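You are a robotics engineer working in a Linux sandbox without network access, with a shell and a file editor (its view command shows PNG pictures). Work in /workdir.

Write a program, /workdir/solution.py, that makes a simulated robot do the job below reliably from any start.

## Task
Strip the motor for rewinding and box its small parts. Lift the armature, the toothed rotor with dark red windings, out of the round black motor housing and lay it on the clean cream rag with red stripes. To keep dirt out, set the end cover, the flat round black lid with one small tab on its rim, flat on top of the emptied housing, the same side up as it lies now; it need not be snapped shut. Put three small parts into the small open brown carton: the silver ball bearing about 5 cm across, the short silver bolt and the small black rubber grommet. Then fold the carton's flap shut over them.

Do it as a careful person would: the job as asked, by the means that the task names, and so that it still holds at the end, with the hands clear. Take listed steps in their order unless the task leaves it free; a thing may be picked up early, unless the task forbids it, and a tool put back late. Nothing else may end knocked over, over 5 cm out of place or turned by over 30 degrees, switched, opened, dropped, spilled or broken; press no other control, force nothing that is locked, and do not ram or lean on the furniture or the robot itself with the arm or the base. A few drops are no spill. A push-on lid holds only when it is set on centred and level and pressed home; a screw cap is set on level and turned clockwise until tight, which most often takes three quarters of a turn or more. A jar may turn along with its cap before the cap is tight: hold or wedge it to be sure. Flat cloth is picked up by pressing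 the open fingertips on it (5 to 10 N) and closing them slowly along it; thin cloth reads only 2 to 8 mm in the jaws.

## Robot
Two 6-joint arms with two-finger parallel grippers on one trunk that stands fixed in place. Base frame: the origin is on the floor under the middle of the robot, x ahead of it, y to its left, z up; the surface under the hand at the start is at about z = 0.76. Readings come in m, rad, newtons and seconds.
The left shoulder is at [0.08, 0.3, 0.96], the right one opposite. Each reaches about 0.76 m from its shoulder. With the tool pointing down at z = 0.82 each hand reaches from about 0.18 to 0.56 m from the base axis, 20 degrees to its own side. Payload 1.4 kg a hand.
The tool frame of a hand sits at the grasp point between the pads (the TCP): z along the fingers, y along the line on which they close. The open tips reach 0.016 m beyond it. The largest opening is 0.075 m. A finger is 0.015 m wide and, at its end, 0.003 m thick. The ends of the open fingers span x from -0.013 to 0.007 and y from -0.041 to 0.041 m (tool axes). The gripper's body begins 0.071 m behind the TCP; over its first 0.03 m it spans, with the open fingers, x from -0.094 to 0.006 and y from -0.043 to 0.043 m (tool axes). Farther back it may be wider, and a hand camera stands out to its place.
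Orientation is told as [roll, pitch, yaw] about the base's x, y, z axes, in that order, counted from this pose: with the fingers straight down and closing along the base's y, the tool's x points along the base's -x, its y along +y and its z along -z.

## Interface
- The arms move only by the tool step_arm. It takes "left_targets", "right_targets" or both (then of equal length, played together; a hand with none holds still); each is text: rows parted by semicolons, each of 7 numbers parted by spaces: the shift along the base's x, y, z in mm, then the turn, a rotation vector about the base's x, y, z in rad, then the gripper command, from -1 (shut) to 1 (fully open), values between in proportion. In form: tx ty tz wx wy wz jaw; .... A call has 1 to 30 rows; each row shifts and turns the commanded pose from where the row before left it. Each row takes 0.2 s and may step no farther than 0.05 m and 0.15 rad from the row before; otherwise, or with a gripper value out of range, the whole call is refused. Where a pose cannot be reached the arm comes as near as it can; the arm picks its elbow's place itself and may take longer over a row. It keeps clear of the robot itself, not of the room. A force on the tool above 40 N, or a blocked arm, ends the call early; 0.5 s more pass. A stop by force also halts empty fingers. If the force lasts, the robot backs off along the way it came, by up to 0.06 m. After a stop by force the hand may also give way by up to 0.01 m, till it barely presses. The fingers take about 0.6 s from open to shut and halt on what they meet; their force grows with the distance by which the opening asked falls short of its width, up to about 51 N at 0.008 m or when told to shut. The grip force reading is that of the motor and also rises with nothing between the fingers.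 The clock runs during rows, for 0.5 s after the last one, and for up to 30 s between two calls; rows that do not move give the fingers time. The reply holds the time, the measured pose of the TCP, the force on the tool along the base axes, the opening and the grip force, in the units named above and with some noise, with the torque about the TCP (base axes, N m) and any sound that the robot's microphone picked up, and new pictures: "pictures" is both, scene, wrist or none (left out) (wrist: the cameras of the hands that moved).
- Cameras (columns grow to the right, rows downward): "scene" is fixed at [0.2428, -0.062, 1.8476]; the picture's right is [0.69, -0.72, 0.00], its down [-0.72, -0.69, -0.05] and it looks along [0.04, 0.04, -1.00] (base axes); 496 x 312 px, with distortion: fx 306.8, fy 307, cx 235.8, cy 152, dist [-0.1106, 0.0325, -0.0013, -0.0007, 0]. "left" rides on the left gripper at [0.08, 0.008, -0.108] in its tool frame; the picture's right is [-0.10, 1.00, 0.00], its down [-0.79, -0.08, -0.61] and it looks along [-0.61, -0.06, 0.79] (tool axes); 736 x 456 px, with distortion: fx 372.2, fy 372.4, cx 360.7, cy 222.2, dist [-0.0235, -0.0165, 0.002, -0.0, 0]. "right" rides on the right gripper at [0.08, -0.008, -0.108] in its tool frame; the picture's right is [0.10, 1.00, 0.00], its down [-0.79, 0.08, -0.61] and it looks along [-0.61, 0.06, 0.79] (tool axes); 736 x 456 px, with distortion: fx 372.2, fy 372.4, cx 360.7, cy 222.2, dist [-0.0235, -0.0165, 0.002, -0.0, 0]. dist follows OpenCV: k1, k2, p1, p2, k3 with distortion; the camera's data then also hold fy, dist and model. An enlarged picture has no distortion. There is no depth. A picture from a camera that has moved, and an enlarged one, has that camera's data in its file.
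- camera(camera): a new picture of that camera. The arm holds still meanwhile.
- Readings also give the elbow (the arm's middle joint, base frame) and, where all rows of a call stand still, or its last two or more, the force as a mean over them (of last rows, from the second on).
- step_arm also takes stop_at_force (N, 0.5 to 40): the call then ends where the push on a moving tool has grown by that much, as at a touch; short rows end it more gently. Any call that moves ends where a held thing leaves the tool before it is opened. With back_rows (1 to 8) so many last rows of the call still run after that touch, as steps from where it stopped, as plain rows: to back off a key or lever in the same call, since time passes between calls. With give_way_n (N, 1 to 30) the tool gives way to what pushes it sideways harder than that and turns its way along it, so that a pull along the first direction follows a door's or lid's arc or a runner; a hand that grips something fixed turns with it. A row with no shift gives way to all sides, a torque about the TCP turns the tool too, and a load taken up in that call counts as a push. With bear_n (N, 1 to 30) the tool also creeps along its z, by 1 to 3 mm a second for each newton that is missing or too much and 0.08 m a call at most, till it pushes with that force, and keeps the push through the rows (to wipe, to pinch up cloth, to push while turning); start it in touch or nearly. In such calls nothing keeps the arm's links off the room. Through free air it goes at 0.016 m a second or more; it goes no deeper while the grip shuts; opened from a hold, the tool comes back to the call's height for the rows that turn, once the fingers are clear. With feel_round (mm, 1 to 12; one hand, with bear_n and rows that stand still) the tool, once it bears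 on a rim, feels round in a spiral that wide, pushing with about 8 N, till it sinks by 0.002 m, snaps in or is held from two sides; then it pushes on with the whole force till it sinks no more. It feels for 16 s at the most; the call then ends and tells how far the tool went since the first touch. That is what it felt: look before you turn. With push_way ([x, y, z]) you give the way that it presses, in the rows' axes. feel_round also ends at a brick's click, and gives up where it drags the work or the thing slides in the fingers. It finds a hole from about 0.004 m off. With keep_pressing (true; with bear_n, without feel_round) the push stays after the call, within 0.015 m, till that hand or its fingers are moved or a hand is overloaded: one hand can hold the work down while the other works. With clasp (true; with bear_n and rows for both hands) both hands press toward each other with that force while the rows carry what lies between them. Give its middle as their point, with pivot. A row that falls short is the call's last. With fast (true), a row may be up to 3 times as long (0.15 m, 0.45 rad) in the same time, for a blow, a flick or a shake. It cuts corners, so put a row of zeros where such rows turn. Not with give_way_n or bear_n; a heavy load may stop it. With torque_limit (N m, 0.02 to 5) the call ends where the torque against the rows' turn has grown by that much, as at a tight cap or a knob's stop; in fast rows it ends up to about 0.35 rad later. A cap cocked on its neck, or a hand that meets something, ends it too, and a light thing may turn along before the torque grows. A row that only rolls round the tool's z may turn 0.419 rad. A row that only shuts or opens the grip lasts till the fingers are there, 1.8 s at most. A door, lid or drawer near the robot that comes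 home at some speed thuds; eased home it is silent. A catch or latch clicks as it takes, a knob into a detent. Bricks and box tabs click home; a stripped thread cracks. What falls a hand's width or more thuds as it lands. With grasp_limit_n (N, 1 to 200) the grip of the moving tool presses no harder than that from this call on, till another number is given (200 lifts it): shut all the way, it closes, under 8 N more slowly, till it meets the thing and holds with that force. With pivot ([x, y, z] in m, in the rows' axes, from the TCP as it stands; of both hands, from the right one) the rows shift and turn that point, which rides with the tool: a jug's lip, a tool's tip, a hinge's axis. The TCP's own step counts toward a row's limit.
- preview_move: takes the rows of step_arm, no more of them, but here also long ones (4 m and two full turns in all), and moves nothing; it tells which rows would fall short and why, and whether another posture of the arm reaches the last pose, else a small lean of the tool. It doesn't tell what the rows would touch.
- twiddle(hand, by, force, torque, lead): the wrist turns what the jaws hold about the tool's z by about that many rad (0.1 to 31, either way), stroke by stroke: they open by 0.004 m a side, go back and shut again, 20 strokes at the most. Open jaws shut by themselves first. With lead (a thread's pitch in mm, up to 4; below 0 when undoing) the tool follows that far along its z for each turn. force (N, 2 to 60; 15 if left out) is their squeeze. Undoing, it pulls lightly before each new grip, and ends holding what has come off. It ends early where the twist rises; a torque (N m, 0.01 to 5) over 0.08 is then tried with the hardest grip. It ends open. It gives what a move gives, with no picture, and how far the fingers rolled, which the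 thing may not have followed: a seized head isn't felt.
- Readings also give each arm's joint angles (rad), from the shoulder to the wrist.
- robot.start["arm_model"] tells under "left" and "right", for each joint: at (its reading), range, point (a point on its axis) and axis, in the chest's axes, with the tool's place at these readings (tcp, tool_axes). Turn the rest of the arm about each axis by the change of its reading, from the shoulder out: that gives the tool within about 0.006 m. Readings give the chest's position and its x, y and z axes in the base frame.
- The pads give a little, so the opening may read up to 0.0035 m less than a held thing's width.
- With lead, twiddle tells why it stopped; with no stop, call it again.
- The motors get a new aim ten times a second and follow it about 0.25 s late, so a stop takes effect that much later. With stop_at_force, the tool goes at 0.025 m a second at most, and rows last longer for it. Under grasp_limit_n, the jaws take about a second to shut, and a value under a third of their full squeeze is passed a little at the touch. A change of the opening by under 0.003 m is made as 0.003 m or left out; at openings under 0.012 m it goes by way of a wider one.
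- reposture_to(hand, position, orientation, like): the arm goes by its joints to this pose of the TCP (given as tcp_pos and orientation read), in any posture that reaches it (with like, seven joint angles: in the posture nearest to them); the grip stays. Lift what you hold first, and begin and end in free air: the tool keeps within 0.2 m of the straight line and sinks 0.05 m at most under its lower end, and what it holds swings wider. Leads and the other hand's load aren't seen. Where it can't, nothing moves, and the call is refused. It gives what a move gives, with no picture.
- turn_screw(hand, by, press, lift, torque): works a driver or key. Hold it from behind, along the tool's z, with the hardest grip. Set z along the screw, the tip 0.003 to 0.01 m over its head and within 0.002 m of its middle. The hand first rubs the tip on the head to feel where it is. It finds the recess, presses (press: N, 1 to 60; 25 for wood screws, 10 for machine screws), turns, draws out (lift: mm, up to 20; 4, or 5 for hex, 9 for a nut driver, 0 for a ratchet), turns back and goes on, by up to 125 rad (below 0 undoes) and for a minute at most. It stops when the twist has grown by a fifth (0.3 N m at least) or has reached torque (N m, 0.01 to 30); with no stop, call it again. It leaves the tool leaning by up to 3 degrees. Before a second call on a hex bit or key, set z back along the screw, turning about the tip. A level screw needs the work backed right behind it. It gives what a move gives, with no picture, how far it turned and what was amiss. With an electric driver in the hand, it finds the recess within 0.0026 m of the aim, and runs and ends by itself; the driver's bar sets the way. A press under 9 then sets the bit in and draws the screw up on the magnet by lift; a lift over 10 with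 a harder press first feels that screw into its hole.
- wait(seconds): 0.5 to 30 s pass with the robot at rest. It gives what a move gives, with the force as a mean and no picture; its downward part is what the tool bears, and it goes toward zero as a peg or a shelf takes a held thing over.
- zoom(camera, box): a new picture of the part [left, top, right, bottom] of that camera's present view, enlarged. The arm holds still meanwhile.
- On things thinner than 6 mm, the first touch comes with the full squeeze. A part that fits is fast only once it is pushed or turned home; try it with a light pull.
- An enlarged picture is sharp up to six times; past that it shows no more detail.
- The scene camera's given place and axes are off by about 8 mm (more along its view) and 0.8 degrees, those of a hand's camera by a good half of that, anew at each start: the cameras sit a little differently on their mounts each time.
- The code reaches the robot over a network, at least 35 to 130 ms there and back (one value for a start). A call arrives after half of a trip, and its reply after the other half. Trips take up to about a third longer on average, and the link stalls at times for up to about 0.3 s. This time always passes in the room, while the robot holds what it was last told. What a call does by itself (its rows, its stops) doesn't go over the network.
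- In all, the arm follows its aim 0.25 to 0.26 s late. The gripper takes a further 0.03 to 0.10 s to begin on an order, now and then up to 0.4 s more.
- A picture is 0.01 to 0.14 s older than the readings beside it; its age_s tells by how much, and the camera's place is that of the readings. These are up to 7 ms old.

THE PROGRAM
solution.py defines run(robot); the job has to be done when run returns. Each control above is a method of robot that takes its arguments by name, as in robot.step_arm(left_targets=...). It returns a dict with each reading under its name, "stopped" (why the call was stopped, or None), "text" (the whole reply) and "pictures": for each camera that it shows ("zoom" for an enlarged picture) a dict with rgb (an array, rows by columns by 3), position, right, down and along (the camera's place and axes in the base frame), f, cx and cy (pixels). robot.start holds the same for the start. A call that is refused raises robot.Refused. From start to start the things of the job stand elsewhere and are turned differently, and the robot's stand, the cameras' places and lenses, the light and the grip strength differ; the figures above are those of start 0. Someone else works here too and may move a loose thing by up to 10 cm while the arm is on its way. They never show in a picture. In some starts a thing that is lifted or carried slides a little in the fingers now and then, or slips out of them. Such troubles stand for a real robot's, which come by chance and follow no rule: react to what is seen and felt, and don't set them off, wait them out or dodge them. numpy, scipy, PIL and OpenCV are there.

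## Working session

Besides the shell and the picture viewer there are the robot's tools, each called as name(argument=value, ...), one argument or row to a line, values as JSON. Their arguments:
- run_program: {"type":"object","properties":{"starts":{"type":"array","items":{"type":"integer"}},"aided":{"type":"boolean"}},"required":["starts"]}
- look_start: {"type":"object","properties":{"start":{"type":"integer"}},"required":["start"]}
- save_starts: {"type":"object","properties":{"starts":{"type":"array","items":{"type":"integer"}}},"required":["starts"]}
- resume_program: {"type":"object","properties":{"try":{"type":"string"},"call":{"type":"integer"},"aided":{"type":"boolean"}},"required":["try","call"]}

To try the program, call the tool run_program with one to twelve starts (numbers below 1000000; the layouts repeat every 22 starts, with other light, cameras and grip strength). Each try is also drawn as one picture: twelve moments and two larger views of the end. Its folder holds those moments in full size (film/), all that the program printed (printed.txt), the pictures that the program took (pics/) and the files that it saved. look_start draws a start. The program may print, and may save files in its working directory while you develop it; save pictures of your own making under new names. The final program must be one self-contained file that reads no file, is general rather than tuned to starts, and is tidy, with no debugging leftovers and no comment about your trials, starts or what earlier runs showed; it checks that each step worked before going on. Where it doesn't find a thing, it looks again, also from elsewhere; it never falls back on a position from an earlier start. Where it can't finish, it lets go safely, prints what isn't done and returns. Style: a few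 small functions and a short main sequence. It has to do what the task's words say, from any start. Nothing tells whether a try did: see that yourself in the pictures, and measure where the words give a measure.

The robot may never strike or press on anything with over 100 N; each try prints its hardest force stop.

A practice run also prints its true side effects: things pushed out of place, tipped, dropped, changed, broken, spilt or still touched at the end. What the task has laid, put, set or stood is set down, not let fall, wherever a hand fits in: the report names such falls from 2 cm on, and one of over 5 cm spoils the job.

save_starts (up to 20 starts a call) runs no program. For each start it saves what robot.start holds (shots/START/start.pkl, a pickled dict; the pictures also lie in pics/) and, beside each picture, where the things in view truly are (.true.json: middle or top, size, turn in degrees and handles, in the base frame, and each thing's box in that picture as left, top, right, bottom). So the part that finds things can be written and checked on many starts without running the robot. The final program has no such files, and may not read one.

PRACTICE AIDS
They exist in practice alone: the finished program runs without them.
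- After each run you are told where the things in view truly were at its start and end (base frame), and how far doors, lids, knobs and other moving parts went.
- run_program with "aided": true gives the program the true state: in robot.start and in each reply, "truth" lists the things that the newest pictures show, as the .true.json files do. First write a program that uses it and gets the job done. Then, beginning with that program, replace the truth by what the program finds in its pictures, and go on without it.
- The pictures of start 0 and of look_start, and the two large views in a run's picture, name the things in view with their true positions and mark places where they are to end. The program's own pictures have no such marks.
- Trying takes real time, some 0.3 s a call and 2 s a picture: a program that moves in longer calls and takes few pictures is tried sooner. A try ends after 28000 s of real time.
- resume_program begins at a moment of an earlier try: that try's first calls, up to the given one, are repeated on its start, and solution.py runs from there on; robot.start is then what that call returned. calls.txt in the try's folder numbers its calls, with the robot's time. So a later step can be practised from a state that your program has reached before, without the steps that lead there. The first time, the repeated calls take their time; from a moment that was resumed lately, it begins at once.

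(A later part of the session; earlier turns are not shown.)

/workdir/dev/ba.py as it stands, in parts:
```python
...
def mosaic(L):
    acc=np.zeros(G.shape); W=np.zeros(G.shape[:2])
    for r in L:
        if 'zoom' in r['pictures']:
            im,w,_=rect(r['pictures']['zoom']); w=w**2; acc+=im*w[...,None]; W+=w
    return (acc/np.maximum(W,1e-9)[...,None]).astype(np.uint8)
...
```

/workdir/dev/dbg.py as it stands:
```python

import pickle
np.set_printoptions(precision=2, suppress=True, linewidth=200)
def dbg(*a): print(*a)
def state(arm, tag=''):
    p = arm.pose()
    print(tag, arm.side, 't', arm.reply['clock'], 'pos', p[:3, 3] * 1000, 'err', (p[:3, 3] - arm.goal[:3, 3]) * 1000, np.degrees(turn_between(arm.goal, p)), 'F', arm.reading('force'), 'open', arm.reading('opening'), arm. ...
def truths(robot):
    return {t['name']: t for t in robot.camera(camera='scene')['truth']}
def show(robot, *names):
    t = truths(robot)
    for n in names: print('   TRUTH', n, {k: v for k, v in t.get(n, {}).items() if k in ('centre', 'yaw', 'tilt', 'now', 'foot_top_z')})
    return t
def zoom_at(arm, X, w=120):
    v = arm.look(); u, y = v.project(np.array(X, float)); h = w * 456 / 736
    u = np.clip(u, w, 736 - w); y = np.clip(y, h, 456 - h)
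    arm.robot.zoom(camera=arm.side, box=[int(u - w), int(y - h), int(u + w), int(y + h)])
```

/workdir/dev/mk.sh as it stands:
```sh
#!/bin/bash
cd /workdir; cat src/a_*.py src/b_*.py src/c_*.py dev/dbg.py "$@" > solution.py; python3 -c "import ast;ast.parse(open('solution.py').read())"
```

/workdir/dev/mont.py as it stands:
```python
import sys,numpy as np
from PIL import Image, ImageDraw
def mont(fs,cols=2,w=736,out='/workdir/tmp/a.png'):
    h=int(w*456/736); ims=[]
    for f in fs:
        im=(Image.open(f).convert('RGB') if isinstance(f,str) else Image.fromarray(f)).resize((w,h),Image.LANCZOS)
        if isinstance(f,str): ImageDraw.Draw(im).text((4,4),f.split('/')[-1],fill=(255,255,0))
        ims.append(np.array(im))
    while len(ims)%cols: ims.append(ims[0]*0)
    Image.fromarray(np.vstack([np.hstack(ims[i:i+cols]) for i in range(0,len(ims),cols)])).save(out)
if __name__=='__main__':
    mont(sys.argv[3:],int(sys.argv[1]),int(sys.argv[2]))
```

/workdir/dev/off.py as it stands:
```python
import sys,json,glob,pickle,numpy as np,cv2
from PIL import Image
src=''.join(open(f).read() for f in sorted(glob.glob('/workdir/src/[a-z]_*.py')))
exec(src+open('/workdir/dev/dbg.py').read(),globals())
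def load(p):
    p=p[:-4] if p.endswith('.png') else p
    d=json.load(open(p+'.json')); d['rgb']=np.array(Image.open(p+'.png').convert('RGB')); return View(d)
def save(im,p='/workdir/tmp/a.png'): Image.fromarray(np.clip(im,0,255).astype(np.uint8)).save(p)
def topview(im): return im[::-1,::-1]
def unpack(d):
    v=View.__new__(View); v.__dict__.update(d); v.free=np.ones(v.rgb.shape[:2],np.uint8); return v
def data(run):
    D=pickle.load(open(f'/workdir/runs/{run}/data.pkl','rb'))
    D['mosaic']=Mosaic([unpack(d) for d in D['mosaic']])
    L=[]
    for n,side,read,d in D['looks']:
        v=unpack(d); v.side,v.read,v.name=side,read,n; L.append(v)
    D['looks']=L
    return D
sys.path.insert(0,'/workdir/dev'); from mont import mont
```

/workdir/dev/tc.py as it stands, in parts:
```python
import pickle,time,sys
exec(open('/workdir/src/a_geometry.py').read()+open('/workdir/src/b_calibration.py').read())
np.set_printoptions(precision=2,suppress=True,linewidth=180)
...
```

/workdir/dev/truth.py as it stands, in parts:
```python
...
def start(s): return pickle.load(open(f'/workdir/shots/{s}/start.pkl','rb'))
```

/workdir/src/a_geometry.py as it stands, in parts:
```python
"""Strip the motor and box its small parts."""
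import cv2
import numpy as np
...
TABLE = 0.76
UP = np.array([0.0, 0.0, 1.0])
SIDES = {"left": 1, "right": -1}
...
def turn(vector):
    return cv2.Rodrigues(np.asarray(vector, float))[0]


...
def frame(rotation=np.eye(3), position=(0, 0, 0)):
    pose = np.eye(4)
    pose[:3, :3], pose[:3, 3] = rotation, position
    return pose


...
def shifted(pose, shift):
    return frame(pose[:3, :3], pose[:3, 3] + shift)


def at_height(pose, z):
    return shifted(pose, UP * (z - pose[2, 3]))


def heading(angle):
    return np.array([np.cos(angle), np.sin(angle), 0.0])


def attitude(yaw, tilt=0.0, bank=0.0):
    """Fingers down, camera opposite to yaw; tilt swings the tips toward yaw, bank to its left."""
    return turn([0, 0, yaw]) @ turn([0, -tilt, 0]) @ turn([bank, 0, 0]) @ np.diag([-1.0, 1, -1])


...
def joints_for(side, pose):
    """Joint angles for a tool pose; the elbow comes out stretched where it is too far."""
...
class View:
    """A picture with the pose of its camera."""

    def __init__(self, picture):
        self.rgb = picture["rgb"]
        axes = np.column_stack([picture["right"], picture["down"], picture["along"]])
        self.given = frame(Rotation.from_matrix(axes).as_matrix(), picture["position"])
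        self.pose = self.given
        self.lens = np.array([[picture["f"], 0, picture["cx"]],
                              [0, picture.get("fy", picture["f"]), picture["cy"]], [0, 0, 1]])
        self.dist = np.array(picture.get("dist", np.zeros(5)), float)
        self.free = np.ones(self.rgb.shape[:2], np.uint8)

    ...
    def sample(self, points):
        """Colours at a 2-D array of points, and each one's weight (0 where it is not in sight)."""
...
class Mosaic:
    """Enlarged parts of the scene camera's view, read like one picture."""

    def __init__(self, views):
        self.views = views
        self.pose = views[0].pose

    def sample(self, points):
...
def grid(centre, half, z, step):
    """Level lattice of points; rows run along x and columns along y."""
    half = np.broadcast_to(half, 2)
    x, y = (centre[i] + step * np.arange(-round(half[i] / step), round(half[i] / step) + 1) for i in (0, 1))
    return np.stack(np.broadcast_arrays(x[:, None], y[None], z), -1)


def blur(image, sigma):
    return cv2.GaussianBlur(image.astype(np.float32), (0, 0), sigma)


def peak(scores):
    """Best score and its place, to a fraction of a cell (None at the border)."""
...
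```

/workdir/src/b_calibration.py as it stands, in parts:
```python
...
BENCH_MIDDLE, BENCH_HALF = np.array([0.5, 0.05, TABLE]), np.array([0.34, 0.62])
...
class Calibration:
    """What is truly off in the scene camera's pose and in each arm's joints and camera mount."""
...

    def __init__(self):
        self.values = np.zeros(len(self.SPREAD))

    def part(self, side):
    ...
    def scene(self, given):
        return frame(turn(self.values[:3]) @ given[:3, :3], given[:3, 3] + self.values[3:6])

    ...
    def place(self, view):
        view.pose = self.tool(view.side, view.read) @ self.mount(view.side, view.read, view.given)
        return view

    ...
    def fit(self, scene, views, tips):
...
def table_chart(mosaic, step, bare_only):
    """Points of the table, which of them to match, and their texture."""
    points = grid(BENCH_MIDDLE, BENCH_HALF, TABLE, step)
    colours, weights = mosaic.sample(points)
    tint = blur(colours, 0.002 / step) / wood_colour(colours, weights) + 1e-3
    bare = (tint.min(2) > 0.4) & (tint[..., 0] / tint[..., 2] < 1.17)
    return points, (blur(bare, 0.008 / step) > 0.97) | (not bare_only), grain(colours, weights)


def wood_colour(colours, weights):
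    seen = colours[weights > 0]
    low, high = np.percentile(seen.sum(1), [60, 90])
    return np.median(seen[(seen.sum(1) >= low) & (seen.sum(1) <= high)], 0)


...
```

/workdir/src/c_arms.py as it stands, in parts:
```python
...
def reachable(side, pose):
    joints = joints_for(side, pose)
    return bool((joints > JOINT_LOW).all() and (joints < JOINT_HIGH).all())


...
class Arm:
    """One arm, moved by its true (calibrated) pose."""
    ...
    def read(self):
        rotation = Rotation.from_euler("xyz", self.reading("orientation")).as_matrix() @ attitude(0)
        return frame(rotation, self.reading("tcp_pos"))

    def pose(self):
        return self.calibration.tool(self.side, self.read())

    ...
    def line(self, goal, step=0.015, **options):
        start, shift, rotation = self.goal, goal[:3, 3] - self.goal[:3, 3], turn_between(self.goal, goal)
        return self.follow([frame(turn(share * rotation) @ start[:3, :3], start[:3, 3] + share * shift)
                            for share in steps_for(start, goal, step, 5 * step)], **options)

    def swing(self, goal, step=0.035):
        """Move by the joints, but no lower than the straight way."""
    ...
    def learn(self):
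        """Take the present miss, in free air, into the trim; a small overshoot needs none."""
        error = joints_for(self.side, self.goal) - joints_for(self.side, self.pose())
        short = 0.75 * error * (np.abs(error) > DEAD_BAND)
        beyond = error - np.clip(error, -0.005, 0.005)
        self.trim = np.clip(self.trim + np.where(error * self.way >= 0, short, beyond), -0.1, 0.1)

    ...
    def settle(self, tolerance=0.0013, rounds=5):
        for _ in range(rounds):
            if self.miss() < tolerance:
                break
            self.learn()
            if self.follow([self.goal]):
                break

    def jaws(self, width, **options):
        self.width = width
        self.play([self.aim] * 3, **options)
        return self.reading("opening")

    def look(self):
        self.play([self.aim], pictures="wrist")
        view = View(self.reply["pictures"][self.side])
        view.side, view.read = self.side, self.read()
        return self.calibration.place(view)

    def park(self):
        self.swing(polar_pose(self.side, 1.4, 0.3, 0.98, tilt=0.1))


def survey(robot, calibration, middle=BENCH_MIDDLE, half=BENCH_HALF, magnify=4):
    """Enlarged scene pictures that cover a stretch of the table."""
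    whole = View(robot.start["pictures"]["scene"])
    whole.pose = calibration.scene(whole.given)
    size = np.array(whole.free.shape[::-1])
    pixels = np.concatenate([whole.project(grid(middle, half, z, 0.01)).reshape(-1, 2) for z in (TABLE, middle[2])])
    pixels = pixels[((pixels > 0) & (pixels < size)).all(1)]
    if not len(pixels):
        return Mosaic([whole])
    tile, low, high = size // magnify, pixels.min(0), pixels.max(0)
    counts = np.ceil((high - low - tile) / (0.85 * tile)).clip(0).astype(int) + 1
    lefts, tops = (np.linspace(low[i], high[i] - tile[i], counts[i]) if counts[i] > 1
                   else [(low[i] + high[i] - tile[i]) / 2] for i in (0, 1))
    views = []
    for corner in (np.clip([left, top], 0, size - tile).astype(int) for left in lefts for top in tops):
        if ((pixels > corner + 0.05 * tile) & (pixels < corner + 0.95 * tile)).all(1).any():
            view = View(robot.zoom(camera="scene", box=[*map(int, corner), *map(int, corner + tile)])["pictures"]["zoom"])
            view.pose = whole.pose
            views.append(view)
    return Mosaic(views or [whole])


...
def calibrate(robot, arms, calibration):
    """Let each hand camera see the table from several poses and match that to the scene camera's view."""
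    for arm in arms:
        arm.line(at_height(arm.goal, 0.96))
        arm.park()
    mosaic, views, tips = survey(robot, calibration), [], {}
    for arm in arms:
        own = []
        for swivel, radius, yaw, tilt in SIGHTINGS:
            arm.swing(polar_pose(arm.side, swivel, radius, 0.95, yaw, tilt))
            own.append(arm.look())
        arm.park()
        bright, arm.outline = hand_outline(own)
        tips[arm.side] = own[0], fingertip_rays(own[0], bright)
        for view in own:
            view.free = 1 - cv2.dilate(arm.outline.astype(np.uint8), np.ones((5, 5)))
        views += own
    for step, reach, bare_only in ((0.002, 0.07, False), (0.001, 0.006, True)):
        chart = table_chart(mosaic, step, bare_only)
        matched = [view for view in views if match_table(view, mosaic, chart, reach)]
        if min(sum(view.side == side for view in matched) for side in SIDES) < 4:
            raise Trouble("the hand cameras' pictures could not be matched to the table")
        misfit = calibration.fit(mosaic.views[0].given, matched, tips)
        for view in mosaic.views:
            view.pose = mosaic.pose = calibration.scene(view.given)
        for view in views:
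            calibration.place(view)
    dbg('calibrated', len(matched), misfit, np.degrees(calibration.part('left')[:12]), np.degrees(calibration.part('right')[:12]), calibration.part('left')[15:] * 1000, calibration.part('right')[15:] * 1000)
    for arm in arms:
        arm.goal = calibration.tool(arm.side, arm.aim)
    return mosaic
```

View /workdir/tmp/a.png

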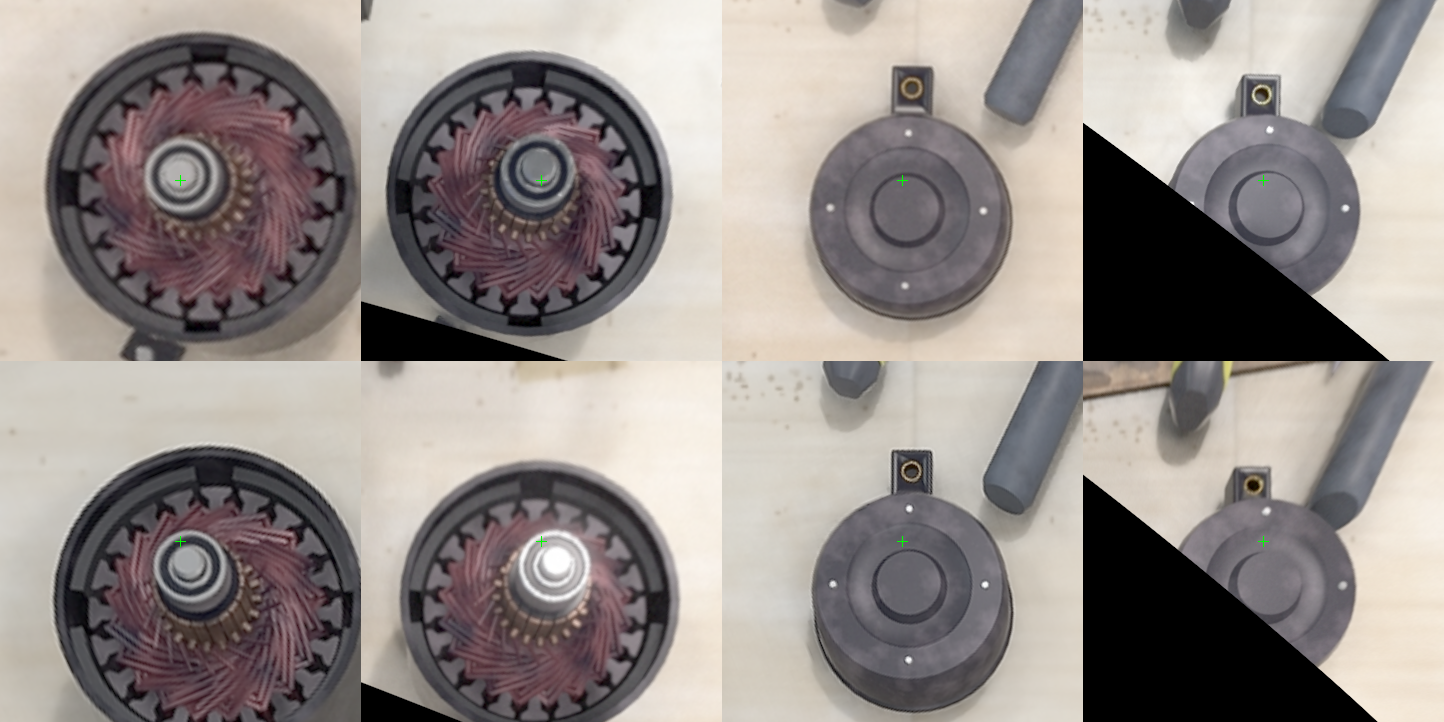

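```bash
cd /workdir; cat > src/d_finding.py <<'EOF'

# ---------------------------------------------------------------- finding things

Found = namedtuple("Found", "score place yaw")
NOTHING = Found(0.0, np.zeros(3), 0.0)


def within(distance, limit):
    """Soft-edged mask, in millimetres."""
    return np.clip(0.5 + (limit - distance) / 1.5, 0, 1)


def only(where, template):
    return np.where(where, template, np.nan)


def darkness(tint):
    return np.clip((0.62 - tint.mean(2)) / 0.3, 0, 1)


def redness(tint):
    return np.clip((tint[..., 0] - tint[..., 1]) / (tint.mean(2) + 0.1), 0, 0.4) / 0.4


def specks(tint):
    light = np.log(tint.mean(2) + 0.1)
    return np.clip(light - blur(light, 4), -0.1, 0.5) / 0.3


def correlate(image, seen, template):
    """Normalised correlation that leaves out what is not in sight, and is low on faint things."""
    def total(values, kernel):
        return cv2.filter2D(values.astype(np.float32), -1, kernel.astype(np.float32), borderType=cv2.BORDER_CONSTANT)
    mask, template, image = np.isfinite(template), np.nan_to_num(template), image * seen
    count = np.maximum(total(seen, mask), 1)
    a, b = total(image, mask) / count, total(seen, template) / count
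    own, other = total(image ** 2, mask) / count - a * a, total(seen, template ** 2) / count - b * b
    spread = template[mask].var()
    scores = (total(image, template) / count - a * b) / np.sqrt((own.clip(0) + 0.1 * spread) * other.clip(spread))
    return scores * (count > 0.55 * mask.sum())


def match(source, middle, half, z, step, size, paint, yaws=(0.0,), count=1):
    """Best places and turns at which a painted pattern fits the source's view of the plane at height z."""
    points = grid(middle, np.add(half, size), z, step)
    colours, weights = source.sample(points)
    tint, seen = colours / source.wood, weights > 0
    offsets, images, layers = grid((0, 0), size, 0, step) * 1000, {}, []
    for yaw in yaws:
        u, v, _ = np.moveaxis(offsets @ turn(UP * yaw), -1, 0)
        parts = []
        for feature, template in paint(u, v):
            if feature not in images:
                images[feature] = feature(tint)
            parts.append(correlate(images[feature], seen, template))
        layers.append(np.mean(parts, 0))
    edge, found = round(size / step), []
    scores, turns = (f(layers, 0)[edge:-edge, edge:-edge] for f in (np.max, np.argmax))
    for _ in range(count):
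        score, cell = peak(scores)
        i, j = np.unravel_index(scores.argmax(), scores.shape)
        if cell is not None:
            found.append(Found(float(score), points[edge, edge] + step * np.append(cell, 0), yaws[turns[i, j]]))
        scores[max(i - edge, 0):i + edge + 1, max(j - edge, 0):j + edge + 1] = -1
    return found


def best(candidates):
    return max(candidates, key=lambda found: found.score, default=NOTHING)


def upright(source, place, radius, height, border):
    """Painter of a dark upright cylinder as the source sees it, on the plane through its middle."""
    sight = 1000 * (source.pose[:3, 3] - place)

    def paint(u, v):
        shares = [rise / (sight[2] - rise) for rise in np.linspace(-height / 2, height / 2, 9)]
        distance = np.min([np.hypot(u + share * sight[0], v + share * sight[1]) - radius * (1 + share)
                           for share in shares], 0)
        return [(darkness, only((distance < border) & (distance > -2 * border), within(distance, 0)))]
    return paint


def dark_cylinders(source, middle, half, radius, height, count):
    z = TABLE + height / 2000
    rough = match(source, middle, half, z, 0.002, radius / 1000 + 0.012,
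                  lambda u, v: [(darkness, only(np.hypot(u, v) < radius + 11, within(np.hypot(u, v), radius + 2)))],
                  count=count)
    return [fine for found in rough for fine in match(
        source, found.place, 0.014, z, 0.001, (radius + height / 2 + 8) / 1000, upright(source, found.place, radius, height, 5))]


def find_armature(source, middle, half):
    def paint(u, v):
        r = np.hypot(u, v)
        return [(redness, only((r > 20) & (r < 40), within(r, 31)))]
    return best(match(source, middle, half, 0.797, 0.001, 0.04, paint))


def find_housing(source, middle, half):
    return best(dark_cylinders(source, middle, half, 48, 46, 3))


def find_grommet(source, middle, half):
    return best(dark_cylinders(source, middle, half, 12, 22, 6))


def find_bearing(source, middle, half):
    def paint(u, v):
        r = np.hypot(u, v)
        return [(darkness, only(r < 27, within(abs(r - 18.2), 3)))]
    return best(match(source, middle, half, 0.775, 0.001, 0.027, paint))


def find_screws(source, middle, half, z):
    def paint(u, v):
        gap = np.hypot(np.maximum(abs(u), abs(v)) - 36.5, np.minimum(abs(u), abs(v)))
        return [(specks, only(gap < 6, within(gap, 1.7)))]
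    return best(match(source, middle, half, z, 0.0007, 0.044, paint, np.radians(np.arange(0, 90, 2))))
EOF
sed -i 's/^import cv2$/from collections import namedtuple\n\nimport cv2/' src/a_geometry.py
cat >> dev/off.py <<'EOF'
def wood_of(s):
    c,w=s.sample(grid(BENCH_MIDDLE,BENCH_HALF,TABLE,0.004)); return wood_colour(c,w)
_data=data
def data(run):
    D=_data(run)
    for s in [D['mosaic']]+D['looks']: s.wood=wood_of(s)
    return D
EOF
cat > tmp/g.py <<'EOF'
exec(open('/workdir/dev/off.py').read())
import time
for run in ('011_start0','011_start1'):
    D=data(run); T=D['T']; m=D['mosaic']; print(run,m.wood)
    for name,f in (('motor armature',find_armature),('motor housing',find_housing),('old bearing',find_bearing),('rubber grommet',find_grommet),('motor end cover',lambda s,c,h:find_screws(s,c,min(np.max(h),0.03),0.789))):
        c=np.array(T[name]['centre']); t=time.time()
        a=f(m,*((c,0.03) if 'cover' in name or 'housing' in name else (BENCH_MIDDLE,BENCH_HALF))); print(name,'%.2f'%a.score,(a.place-c)[:2]*1000,'%.1fs'%(time.time()-t))
        for v in D['looks']:
            b=f(v,a.place,0.02)
            if b.score>0.4: print('      ',v.side,v.name,'%.2f'%b.score,(b.place-a.place)[:2]*1000, 'lean %.2f'%(np.hypot(*(v.pose[:2,3]-a.place[:2]))/(v.pose[2,3]-a.place[2])))
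EOF
python3 tmp/g.py
```

```text
011_start0 [214.49 196.16 177.31]
motor armature 0.66 [-8.74 -6.38] 1.7s
       left clean cream rag 0.57 [ 2.16 -0.99] lean 0.92
       left motor armature 0.62 [ 3.37 -0.7 ] lean 0.34
       left short bolt 0.47 [ 0.45 -2.82] lean 0.83
       left rubber grommet 0.71 [-1.47 -5.48] lean 1.36
       right small open carton 0.68 [0.93 1.41] lean 1.82
       right short bolt 0.55 [-1.15 -1.86] lean 1.60
motor housing 0.79 [-9.61 -0.62] 0.1s
       left motor armature 0.83 [-0.61  2.03] lean 0.31
       left old bearing 0.65 [2.8  0.41] lean 0.93
old bearing 0.83 [-10.28  -5.03] 1.5s
       left old bearing 0.85 [2.33 0.93] lean 0.35
       left rubber grommet 0.68 [ 1.67 -0.07] lean 0.69
       right small open carton 0.81 [0.73 0.56] lean 1.60
       right rubber grommet 0.65 [-2.3   2.18] lean 1.18
       right short bolt 0.83 [-2.22  1.01] lean 1.09
rubber grommet 0.88 [-13.51  -4.57] 0.4s
       left short bolt 0.79 [1.54 0.34] lean 0.73
       left rubber grommet 0.89 [1.74 1.5 ] lean 0.37
       right small open carton 0.89 [0.29 1.27] lean 1.15
       right rubber grommet 0.88 [-3.6   0.34] lean 0.44
motor end cover 0.84 [-24.59  -9.03] 0.9s
       left motor armature 0.73 [1.29 2.38] lean 1.04
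       left motor end cover 0.55 [ 1.64 -0.12] lean 0.55
       left short bolt 0.50 [-0.89  0.84] lean 1.46
       right small open carton 0.41 [-2.77 15.47] lean 1.19
011_start1 [182.68 176.62 163.97]
motor armature 0.63 [-5.24 -1.83] 1.9s
       left clean cream rag 0.51 [-1.98  0.78] lean 0.98
       left motor armature 0.51 [-1.18 -2.83] lean 0.50
       left old bearing 0.51 [-4.6   5.11] lean 1.42
       left short bolt 0.45 [  1.46 -10.45] lean 0.80
       right small open carton 0.51 [ 2.95 -5.01] lean 1.55
       right rubber grommet 0.66 [ 2.56 -2.25] lean 1.57
       right short bolt 0.61 [-1.33 -1.8 ] lean 1.49
motor housing 0.79 [-7.82  3.44] 0.1s
       left clean cream rag 0.72 [-0.27  4.07] lean 0.92
old bearing 0.84 [-7.32 -1.96] 1.9s
       left old bearing 0.71 [ 1.06 -1.31] lean 0.42
       right small open carton 0.82 [ 0.08 -0.51] lean 1.25
       right rubber grommet 0.90 [0.9  1.42] lean 1.24
       right short bolt 0.85 [-0.23  1.13] lean 1.08
rubber grommet 0.88 [-9.24 -2.65] 0.4s
       left motor armature 0.88 [ 0.7 -0.1] lean 0.94
       left old bearing 0.89 [0.56 0.22] lean 1.11
       left short bolt 0.90 [0.72 1.02] lean 0.92
       left rubber grommet 0.82 [0.63 0.8 ] lean 0.53
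       right rubber grommet 0.89 [ 1.79 -0.87] lean 0.41
motor end cover 0.71 [-20.27  -3.14] 0.8s
       left motor armature 0.58 [-0.89  1.76] lean 1.21
       left motor end cover 0.61 [16.62 -2.14] lean 0.94
       left old bearing 0.52 [ -7.2  -17.33] lean 1.77
       left short bolt 0.48 [-0.11 -4.11] lean 1.40
       left rubber grommet 0.62 [1.06 1.16] lean 1.17
       right small open carton 0.62 [-1.28 -3.35] lean 1.06
       right rubber grommet 0.65 [ 1.14 -1.11] lean 0.95
       right short bolt 0.56 [-18.95   3.47] lean 1.01
```

```bash
cd /workdir; python3 - <<'EOF'
s=open('src/c_arms.py').read()
s=s.replace('''def survey(robot, calibration, middle=BENCH_MIDDLE, half=BENCH_HALF, magnify=4):
    """Enlarged scene pictures that cover a stretch of the table."""
    whole = View(robot.start["pictures"]["scene"])
    whole.pose = calibration.scene(whole.given)
''','''def survey(robot, calibration, middle=BENCH_MIDDLE, half=BENCH_HALF, magnify=4):
    """Enlarged scene pictures that cover a stretch of the table."""
    whole = calibration.whole
    whole.pose = calibration.scene(whole.given)
''').replace('''    if not len(pixels):
        return Mosaic([whole])
''','''    if not len(pixels):
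        return Mosaic([whole], calibration.wood)
''').replace("return Mosaic(views or [whole])","return Mosaic(views or [whole], calibration.wood)")
s=s.replace('''    mosaic, views, tips = survey(robot, calibration), [], {}
''','''    mosaic, views, tips = survey(robot, calibration), [], {}
    calibration.wood = mosaic.wood = wood_colour(mosaic)
''')
s=s.replace('''        view.side, view.read = self.side, self.read()
        return self.calibration.place(view)
''','''        view.side, view.read = self.side, self.read()
        view.wood = wood_colour(self.calibration.place(view))
        return view
''')
s=s.replace("calibration.fit(mosaic.views[0].given, matched, tips)","calibration.fit(calibration.whole.given, matched, tips)").replace("calibration.scene(view.given)\n        for view in views","calibration.scene(calibration.whole.given)\n        for view in views")
open('src/c_arms.py','w').write(s)
s=open('src/b_calibration.py').read()
s=s.replace('''    def __init__(self):
        self.values = np.zeros(len(self.SPREAD))
''','''    def __init__(self, picture):
        self.values = np.zeros(len(self.SPREAD))
        self.whole, self.wood = View(picture), None
''').replace("/ wood_colour(colours, weights) + 1e-3","/ mosaic.wood + 1e-3").replace('''def wood_colour(colours, weights):
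    seen = colours[weights > 0]
''','''def wood_colour(source):
    colours, weights = source.sample(grid(BENCH_MIDDLE, BENCH_HALF, TABLE, 0.004))
    seen = colours[weights > 0] if weights.any() else np.full((1, 3), 200.0)
''')
open('src/b_calibration.py','w').write(s)
s=open('src/a_geometry.py').read()
s=s.replace('''    def __init__(self, views):
        self.views = views
        self.pose = views[0].pose
''','''    def __init__(self, views, wood):
        self.views, self.pose, self.wood = views, views[0].pose, wood
''')
open('src/a_geometry.py','w').write(s)
s=open('dev/off.py').read()
s=s.replace("Mosaic([unpack(d) for d in D['mosaic']])","Mosaic([unpack(d) for d in D['mosaic']],None)").replace("c,w=s.sample(grid(BENCH_MIDDLE,BENCH_HALF,TABLE,0.004)); return wood_colour(c,w)","return wood_colour(s)")
open('dev/off.py','w').write(s)
EOF
cat >> dev/dbg.py <<'EOF'
class Spy:
    def __init__(s, r): s.r, s.n = r, 0
    def __getattr__(s, k):
        a = getattr(s.r, k)
        if k in ('start', 'Refused'): return a
        def f(**kw):
            s.n += 1; return a(**kw)
        return f
def checkpoint(robot, arms, **extra):
    cal = arms[0].calibration
    st = dict(n=robot.n, cal=dict(values=cal.values, wood=cal.wood, whole=cal.whole.__dict__), arms=[{k: v for k, v in a.__dict__.items() if k not in ('robot', 'calibration', 'reply')} for a in arms], extra=extra)
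    pickle.dump(st, open(f'ck_{robot.n}.pkl', 'wb')); print('CHECKPOINT', robot.n, list(extra))
def boot(robot, resume=None):
    robot = Spy(robot)
    if resume is None:
        cal = Calibration(robot.start['pictures']['scene']); arms = [Arm(robot, s, cal) for s in SIDES]
        calibrate(robot, arms, cal); checkpoint(robot, arms); return robot, cal, arms, {}
    st = pickle.load(open('/workdir/runs/' + resume, 'rb')); robot.n = st['n']
    cal = Calibration.__new__(Calibration); cal.__dict__.update(st['cal']); w = View.__new__(View); w.__dict__.update(cal.whole); cal.whole = w
    arms = []
    for d in st['arms']:
        a = Arm.__new__(Arm); a.__dict__.update(d, robot=robot, calibration=cal, reply=robot.start); arms.append(a)
    return robot, cal, arms, st['extra']
def back(pose, d): return shifted(pose, -d * pose[:3, 2])
def ease(arm, goal, gap=0.012, step=0.012):
    d = arm.goal[:3, 3] - goal[:3, 3]; n = np.linalg.norm(d)
    if n > gap + 0.004: arm.line(shifted(goal, d / n * gap), step); arm.settle(0.002)
    arm.learn(); arm.line(goal, 0.004); state(arm, 'eased')
EOF
sed -i 's/cat src\/a_\*.py src\/b_\*.py src\/c_\*.py/cat src\/[a-d]_*.py/' dev/mk.sh
cat > dev/e8.py <<'EOF'
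def run(robot):
    robot, cal, (L, R), X = boot(robot); arms = L, R
    m = survey(robot, cal); T = truths(robot)
    a = find_armature(m, BENCH_MIDDLE, BENCH_HALF); off = a.place - T['motor armature']['centre']; off[2] = 0
    R.swing(frame(attitude(1.0, 0.9), [0.36, -0.02, 0.95]))
    L.jaws(0.05)
    g = frame(attitude(0), [*a.place[:2], 0.805 + 0.016])
    L.swing(at_height(g, 0.94)); L.line(back(g, 0.06)); v = L.look(); b = find_armature(v, a.place, 0.02); h = find_housing(v, a.place, 0.02); print(a, b, h)
    g = frame(attitude(0), [*h.place[:2], 0.805 + 0.016]); ease(L, g); zoom_at(L, g[:3, 3]); zoom_at(R, a.place + [0, 0, 0.03], 70)
    L.jaws(0); state(L, 'grip')
    for dz in (0.015, 0.035, 0.07):
        L.line(shifted(g, UP * dz), 0.005); state(L, 'lift'); show(robot, 'motor armature', 'motor housing'); L.learn()
    L.line(shifted(g, UP * 0.12)); L.settle(); state(L, 'up'); show(robot, 'motor armature'); print(L.trim * 1000)
    zoom_at(R, a.place + [0, 0, 0.12], 80); zoom_at(R, a.place, 80); L.look()
    checkpoint(robot, arms, g=g, off=off, h=h.place)
    rag = np.array(T['clean cream rag']['centre']) + off
    p = frame(attitude(0), [rag[0], rag[1], g[2, 3] - 0.001])
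    L.swing(at_height(p, 0.94)); ease(L, p); show(robot, 'motor armature')
    for k in (3, 6, 9):
        L.line(shifted(p, -UP * 0.001 * k)); state(L, 'down'); show(robot, 'motor armature')
    L.jaws(0.05); state(L, 'open'); show(robot, 'motor armature'); L.trim *= 0; L.line(at_height(p, 0.94)); show(robot, 'motor armature'); zoom_at(L, rag + [0, 0, 0.03])
    checkpoint(robot, arms, off=off)
    c = T['motor end cover']; d = np.radians(c['yaw'] + 90); mid = np.array(c['centre']) - 0.0115 * heading(d) + off
    s = find_screws(m, mid, 0.01, 0.789); print(s, mid); mid = s.place; d = d + (s.yaw - d + np.pi / 4) % (np.pi / 2) - np.pi / 4
    L.jaws(0.042)
    g = at_height(frame(attitude(d, 0.2), mid + 0.062 * heading(d)), 0.767 + 0.016)
    print(reachable('left', g), joints_for('left', g))
    L.swing(back(g, 0.13)); L.line(shifted(g, UP * 0.04)); ease(L, g); zoom_at(L, g[:3, 3]); zoom_at(R, g[:3, 3], 90)
    L.jaws(0); state(L, 'grip'); show(robot, 'motor end cover')
    L.line(shifted(g, UP * 0.08), 0.008); L.settle(); state(L, 'lift'); show(robot, 'motor end cover'); zoom_at(R, mid + [0, 0, 0.08], 120); print(L.trim * 1000)
    robot.wait(seconds=5); show(robot, 'motor end cover')
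    hh = find_housing(survey(robot, cal, h.place, 0.08), h.place, 0.02); print(hh)
    if hh.score < 0.5: hh = h
    checkpoint(robot, arms, g=g, mid=mid, h=hh.place)
    p = shifted(g, np.array([*(hh.place - mid)[:2], 0.046]))
    L.line(shifted(p, UP * 0.03)); ease(L, p); show(robot, 'motor end cover')
    L.line(shifted(p, -UP * 0.003), 0.004); state(L, 'down'); show(robot, 'motor end cover')
    L.jaws(0.04); show(robot, 'motor end cover'); L.trim *= 0; L.line(shifted(p, UP * 0.06)); show(robot, 'motor end cover', 'motor housing'); zoom_at(R, a.place + [0, 0, 0.02], 80)
    L.line(back(L.goal, 0.05)); L.park(); R.park(); checkpoint(robot, arms, off=off)
    print(' ' * 1200)
EOF
dev/mk.sh dev/e8.py
```

```text
(no output)
```

run_program(
  starts=[0],
  aided=true,
)

```text
start 0: the program ran to its end; ended at 206 s after 169 calls; force stops 0; side effects: none; picture: runs/017_start0/film.png
truly, at the start (base frame, m): motor armature middle [0.43, 0.23, 0.797], turned -90.0 degrees; clean cream rag middle [0.373, 0.438, 0.761], its own corners [[0.266, 0.535, 0.761], [0.275, 0.338, 0.761], [0.473, 0.345, 0.762], [0.465, 0.542, 0.761]], 100% lying open; motor end cover middle [0.471, 0.05, 0.774], turned -90.0 degrees; motor housing middle [0.43, 0.224, 0.783], turned -90.0 degrees; old bearing middle [0.323, 0.235, 0.767], turned 167.0 degrees; small open carton middle [0.336, -0.17, 0.817], turned 10.0 degrees; rubber grommet middle [0.238, 0.114, 0.771], turned -132.0 degrees; short bolt middle [0.324, 0.165, 0.764], turned -77.0 degrees; carton flap middle [0.325, -0.104, 0.881], turned to 11.7 degrees (shut 180.0, open 0.0); air-con compressor middle [0.622, 0.345, 0.833], turned -90.0 degrees; small pry bar middle [0.675, 0.291, 0.767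], turned 4.0 degrees; grey screwdriver middle [0.648, 0.061, 0.776], turned -13.0 degrees; extension bar middle [0.648, 0.101, 0.768], turned -22.0 degrees; small spanner middle [0.71, 0.238, 0.765], turned -30.0 degrees; small hex key middle [0.715, 0.215, 0.766], turned -92.0 degrees; medium hex key middle [0.679, 0.151, 0.766], turned -160.0 degrees
truly, at the end (base frame, m): motor armature middle [0.373, 0.437, 0.793], turned -90.0 degrees; clean cream rag middle [0.373, 0.438, 0.761], its own corners [[0.266, 0.535, 0.761], [0.275, 0.338, 0.761], [0.473, 0.345, 0.762], [0.465, 0.542, 0.761]], 100% lying open; motor end cover middle [0.441, 0.23, 0.82], turned -91.0 degrees; motor housing middle [0.431, 0.225, 0.783], turned -90.0 degrees; old bearing middle [0.323, 0.235, 0.767], turned 167.0 degrees; small open carton middle [0.336, -0.17, 0.817], turned 10.0 degrees; rubber grommet middle [0.238, 0.114, 0.771], turned -132.0 degrees; carton flap middle [0.325, -0.104, 0.881], turned to 11.7 degrees (shut 180.0, open 0.0); vice jaw middle [0.38, -0.718, 0.83], slid to -0.0 (shut 0.0, open 0.08); vice screw bar middle [0.38, -0.793, 0.806], turned to -0.0 degrees (shut 0.0, open 200.0); six-hundred-millimetre wiper pack middle [0.131, 1.006, 1.07], turned 0.0 degrees; six-hundred-millimetre wiper pack middle [0.213, 1.002, 1.07], turned 0.0 degrees; six-hundred-millimetre wiper pack middle [-0.033, 1.006, 1.07], turned 0.0 degrees
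truly, parts that move: carton flap turns from 180 (shut) to 0 (open) degrees: 11.7 at the start, 11.7 to 11.7 on the way, 11.7 at the end; vice jaw slides from 0 (shut) to 80 (open) mm: -0 at the start, -0 to -0 on the way, -0 at the end; vice screw bar turns from 0 (shut) to 200 (open) degrees: -0 at the start, -0 to -0 on the way, -0 at the end; compressor shaft turns from 0 (shut) to 360 (open) degrees: -0 at the start, -0 to -0 on the way, -0 at the end; compressor pulley seat turns from 0 (shut) to 360 (open) degrees: 0 at the start, 0 to 0 on the way, 0 at the end
 [-12.8    7.95 -21.43] [2.27 3.95 0.23] F [3.1, -2.2, -1.8] open 0.0197 51.4 None []
   TRUTH motor end cover {'centre': [0.454, 0.058, 0.833], 'yaw': -91.0, 'tilt': 5, 'foot_top_z': [0.812, 0.854]}
[   0.     86.66 -100.    100.     -3.52   -0.96]
   TRUTH motor end cover {'centre': [0.454, 0.058, 0.832], 'yaw': -91.0, 'tilt': 5, 'foot_top_z': [0.811, 0.853]}
Found(score=0.0, place=array([0., 0., 0.]), yaw=0.0)
CHECKPOINT 151 ['g', 'mid', 'h']
eased left t 188.2 pos [482.03 222.68 834.17] err [-0.06  0.38  5.17] [-0.07 -0.17 -0.23] F [0.5, -0.5, 1.6] open 0.0197 51.4 None []
   TRUTH motor end cover {'centre': [0.441, 0.23, 0.823], 'yaw': -91.0, 'tilt': 2, 'foot_top_z': [0.807, 0.84]}
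down left t 189.1 pos [481.82 222.3  833.78] err [-0.26 -0.    7.78] [ 0.04 -0.17 -0.09] F [1.6, -0.4, 2.6] open 0.0197 51.6 None []
   TRUTH motor end cover {'centre': [0.441, 0.23, 0.823], 'yaw': -91.0, 'tilt': 2, 'foot_top_z': [0.807, 0.84]}
   TRUTH motor end cover {'centre': [0.441, 0.23, 0.82], 'yaw': -91.0, 'tilt': 0, 'foot_top_z': [0.806, 0.835]}
   TRUTH motor end cover {'centre': [0.441, 0.23, 0.82], 'yaw': -91.0, 'tilt': 0, 'foot_top_z': [0.806, 0.835]}
   TRUTH motor housing {'centre': [0.431, 0.225, 0.783], 'yaw': -90.0, 'tilt': 0, 'foot_top_z': [0.76, 0.806]}
CHECKPOINT 169 ['off']
```

```bash
cd /workdir; R=runs/$(ls -t runs | head -1); echo $R; cat $R/printed.txt | cut -c1-260 | sed "s/'centre'://; s/'foot_top_z'://" | head -70
```

```text
runs/017_start0
calibrated 18 0.6114299219169215 [-1.09 -1.    0.56  0.83 -0.11  1.23 -0.    0.48  0.44  0.24  0.12 -0.  ] [-0.48 -0.75  0.19  3.92 -1.94 -4.61 -0.    0.81  0.4   1.53  0.34  0.  ] [-1.8  -1.15 -3.08] [3.5  5.81 3.62]
CHECKPOINT 61 []
Found(score=0.6694998677787001, place=array([0.42, 0.22, 0.8 ]), yaw=0.0) Found(score=0.5879666618856079, place=array([0.42, 0.22, 0.8 ]), yaw=0.0) Found(score=0.7552479795743294, place=array([0.42, 0.22, 0.78]), yaw=0.0)
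eased left t 116.0 pos [420.62 225.21 821.57] err [0.5  0.75 0.57] [-0.01 -0.04  0.26] F [0.6, 0.0, 0.9] open 0.05 0.0 None []
grip left t 119.2 pos [420.02 224.82 820.48] err [-0.1   0.36 -0.52] [-0.13  0.07  0.14] F [-0.4, -0.5, 2.3] open 0.0279 50.8 None []
lift left t 120.6 pos [418.81 223.38 823.  ] err [ -1.31  -1.09 -13.  ] [-0.02  0.36 -0.03] F [-6.5, 1.7, -8.8] open 0.0279 50.9 None []
   TRUTH motor armature { [0.43, 0.23, 0.798], 'yaw': -90.0, 'tilt': 0,  [0.765, 0.831]}
   TRUTH motor housing { [0.43, 0.224, 0.783], 'yaw': -90.0, 'tilt': 0,  [0.76, 0.806]}
lift left t 122.5 pos [418.46 225.45 848.46] err [-1.66  0.99 -7.54] [0.3  1.34 0.09] F [-4.2, 0.9, -8.6] open 0.0279 50.8 None []
   TRUTH motor armature { [0.429, 0.231, 0.823], 'yaw': -90.0, 'tilt': 1,  [0.789, 0.857]}
   TRUTH motor housing { [0.43, 0.224, 0.783], 'yaw': -90.0, 'tilt': 0,  [0.76, 0.806]}
lift left t 124.9 pos [418.17 224.8  889.98] err [-1.95  0.34 -1.02] [ 0.33  0.15 -0.2 ] F [1.0, 0.7, -8.5] open 0.0279 51.2 None []
   TRUTH motor armature { [0.43, 0.232, 0.864], 'yaw': -90.0, 'tilt': 0,  [0.831, 0.898]}
   TRUTH motor housing { [0.43, 0.224, 0.783], 'yaw': -90.0, 'tilt': 0,  [0.76, 0.806]}
up left t 129.7 pos [419.58 224.24 941.68] err [-0.54 -0.22  0.68] [-0.01  0.09 -0.14] F [3.5, 0.1, -6.8] open 0.0279 51.2 None []
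   TRUTH motor armature { [0.431, 0.231, 0.916], 'yaw': -90.0, 'tilt': 0,  [0.883, 0.95]}
[  0.   -35.17 -10.99  20.47  -4.47   0.  ]
CHECKPOINT 106 ['g', 'off', 'h']
eased left t 141.3 pos [366.83 432.55 820.56] err [2.62 0.54 0.56] [ 0.25 -0.18 -0.02] F [-1.1, -0.3, -4.1] open 0.0279 50.5 None []
   TRUTH motor armature { [0.373, 0.438, 0.796], 'yaw': -90.0, 'tilt': 0,  [0.763, 0.829]}
down left t 142.2 pos [366.56 433.53 818.27] err [2.35 1.53 1.27] [ 0.25 -0.3  -0.02] F [-0.5, 0.4, -3.7] open 0.0279 50.9 None []
   TRUTH motor armature { [0.374, 0.438, 0.794], 'yaw': -90.0, 'tilt': 0,  [0.76, 0.827]}
down left t 143.1 pos [366.77 433.92 817.86] err [2.56 1.92 3.86] [ 0.25 -0.35  0.09] F [0.1, 0.2, -1.2] open 0.0279 51.0 None []
   TRUTH motor armature { [0.374, 0.438, 0.793], 'yaw': -90.0, 'tilt': 0,  [0.76, 0.827]}
down left t 143.9 pos [367.63 432.64 817.46] err [3.42 0.63 6.46] [ 0.31 -0.47 -0.14] F [0.9, 0.1, -0.6] open 0.0279 51.2 None []
   TRUTH motor armature { [0.374, 0.438, 0.793], 'yaw': -90.0, 'tilt': 1,  [0.76, 0.827]}
open left t 145.8 pos [367.65 432.92 817.36] err [3.43 0.92 6.36] [ 0.2  -0.47 -0.02] F [-0.8, -0.5, 0.1] open 0.0498 0.1 None []
   TRUTH motor armature { [0.373, 0.437, 0.793], 'yaw': -90.0, 'tilt': 1,  [0.759, 0.828]}
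   TRUTH motor armature { [0.373, 0.437, 0.793], 'yaw': -90.0, 'tilt': 1,  [0.759, 0.828]}
CHECKPOINT 125 ['off']
Found(score=0.8226621590589258, place=array([0.45, 0.04, 0.79]), yaw=np.float64(1.53588974175501)) [0.45 0.04 0.77]
True [-0.52  1.18  0.75  1.03  0.09 -0.47]
eased left t 162.5 pos [509.16  38.71 783.85] err [ 0.64 -0.52  0.85] [-0.25 -0.4   0.16] F [1.1, -0.5, 0.6] open 0.0418 0.1 None []
grip left t 165.6 pos [508.59  39.51 784.28] err [0.08 0.28 1.28] [-0.03 -0.17 -0.19] F [2.1, -1.3, 1.0] open 0.0197 50.7 None []
   TRUTH motor end cover { [0.471, 0.049, 0.775], 'yaw': -91.0, 'tilt': 0,  [0.76, 0.789]}
lift left t 173.0 pos [495.71  47.18 841.57] err [-12.8    7.95 -21.43] [2.27 3.95 0.23] F [3.1, -2.2, -1.8] open 0.0197 51.4 None []
   TRUTH motor end cover { [0.454, 0.058, 0.833], 'yaw': -91.0, 'tilt': 5,  [0.812, 0.854]}
[   0.     86.66 -100.    100.     -3.52   -0.96]
   TRUTH motor end cover { [0.454, 0.058, 0.832], 'yaw': -91.0, 'tilt': 5,  [0.811, 0.853]}
Found(score=0.0, place=array([0., 0., 0.]), yaw=0.0)
CHECKPOINT 151 ['g', 'mid', 'h']
eased left t 188.2 pos [482.03 222.68 834.17] err [-0.06  0.38  5.17] [-0.07 -0.17 -0.23] F [0.5, -0.5, 1.6] open 0.0197 51.4 None []
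   TRUTH motor end cover { [0.441, 0.23, 0.823], 'yaw': -91.0, 'tilt': 2,  [0.807, 0.84]}
down left t 189.1 pos [481.82 222.3  833.78] err [-0.26 -0.    7.78] [ 0.04 -0.17 -0.09] F [1.6, -0.4, 2.6] open 0.0197 51.6 None []
   TRUTH motor end cover { [0.441, 0.23, 0.823], 'yaw': -91.0, 'tilt': 2,  [0.807, 0.84]}
   TRUTH motor end cover { [0.441, 0.23, 0.82], 'yaw': -91.0, 'tilt': 0,  [0.806, 0.835]}
   TRUTH motor end cover { [0.441, 0.23, 0.82], 'yaw': -91.0, 'tilt': 0,  [0.806, 0.835]}
   TRUTH motor housing { [0.431, 0.225, 0.783], 'yaw': -90.0, 'tilt': 0,  [0.76, 0.806]}
CHECKPOINT 169 ['off']
                                                                                                                                                                                                                                                                    
```

```bash
cd /workdir; P=runs/017_start0/pics; ls $P | grep png | tail -38 | grep -v scene | tr '\n' ' '; Z=($(ls $P/*zoom.png | tail -12)); python3 dev/mont.py 3 520 ${Z[@]}
```

```text
098_left.png 101_left.png 103_zoom.png 104_right.png 105_zoom.png 119_right.png 120_zoom.png 121_right.png 122_zoom.png 123_left.png 142_left.png 143_zoom.png 153_left.png 154_zoom.png 155_right.png 156_zoom.png 167_right.png 168_zoom.png 171_zoom.png 185_right.png 186_zoom.png 
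```

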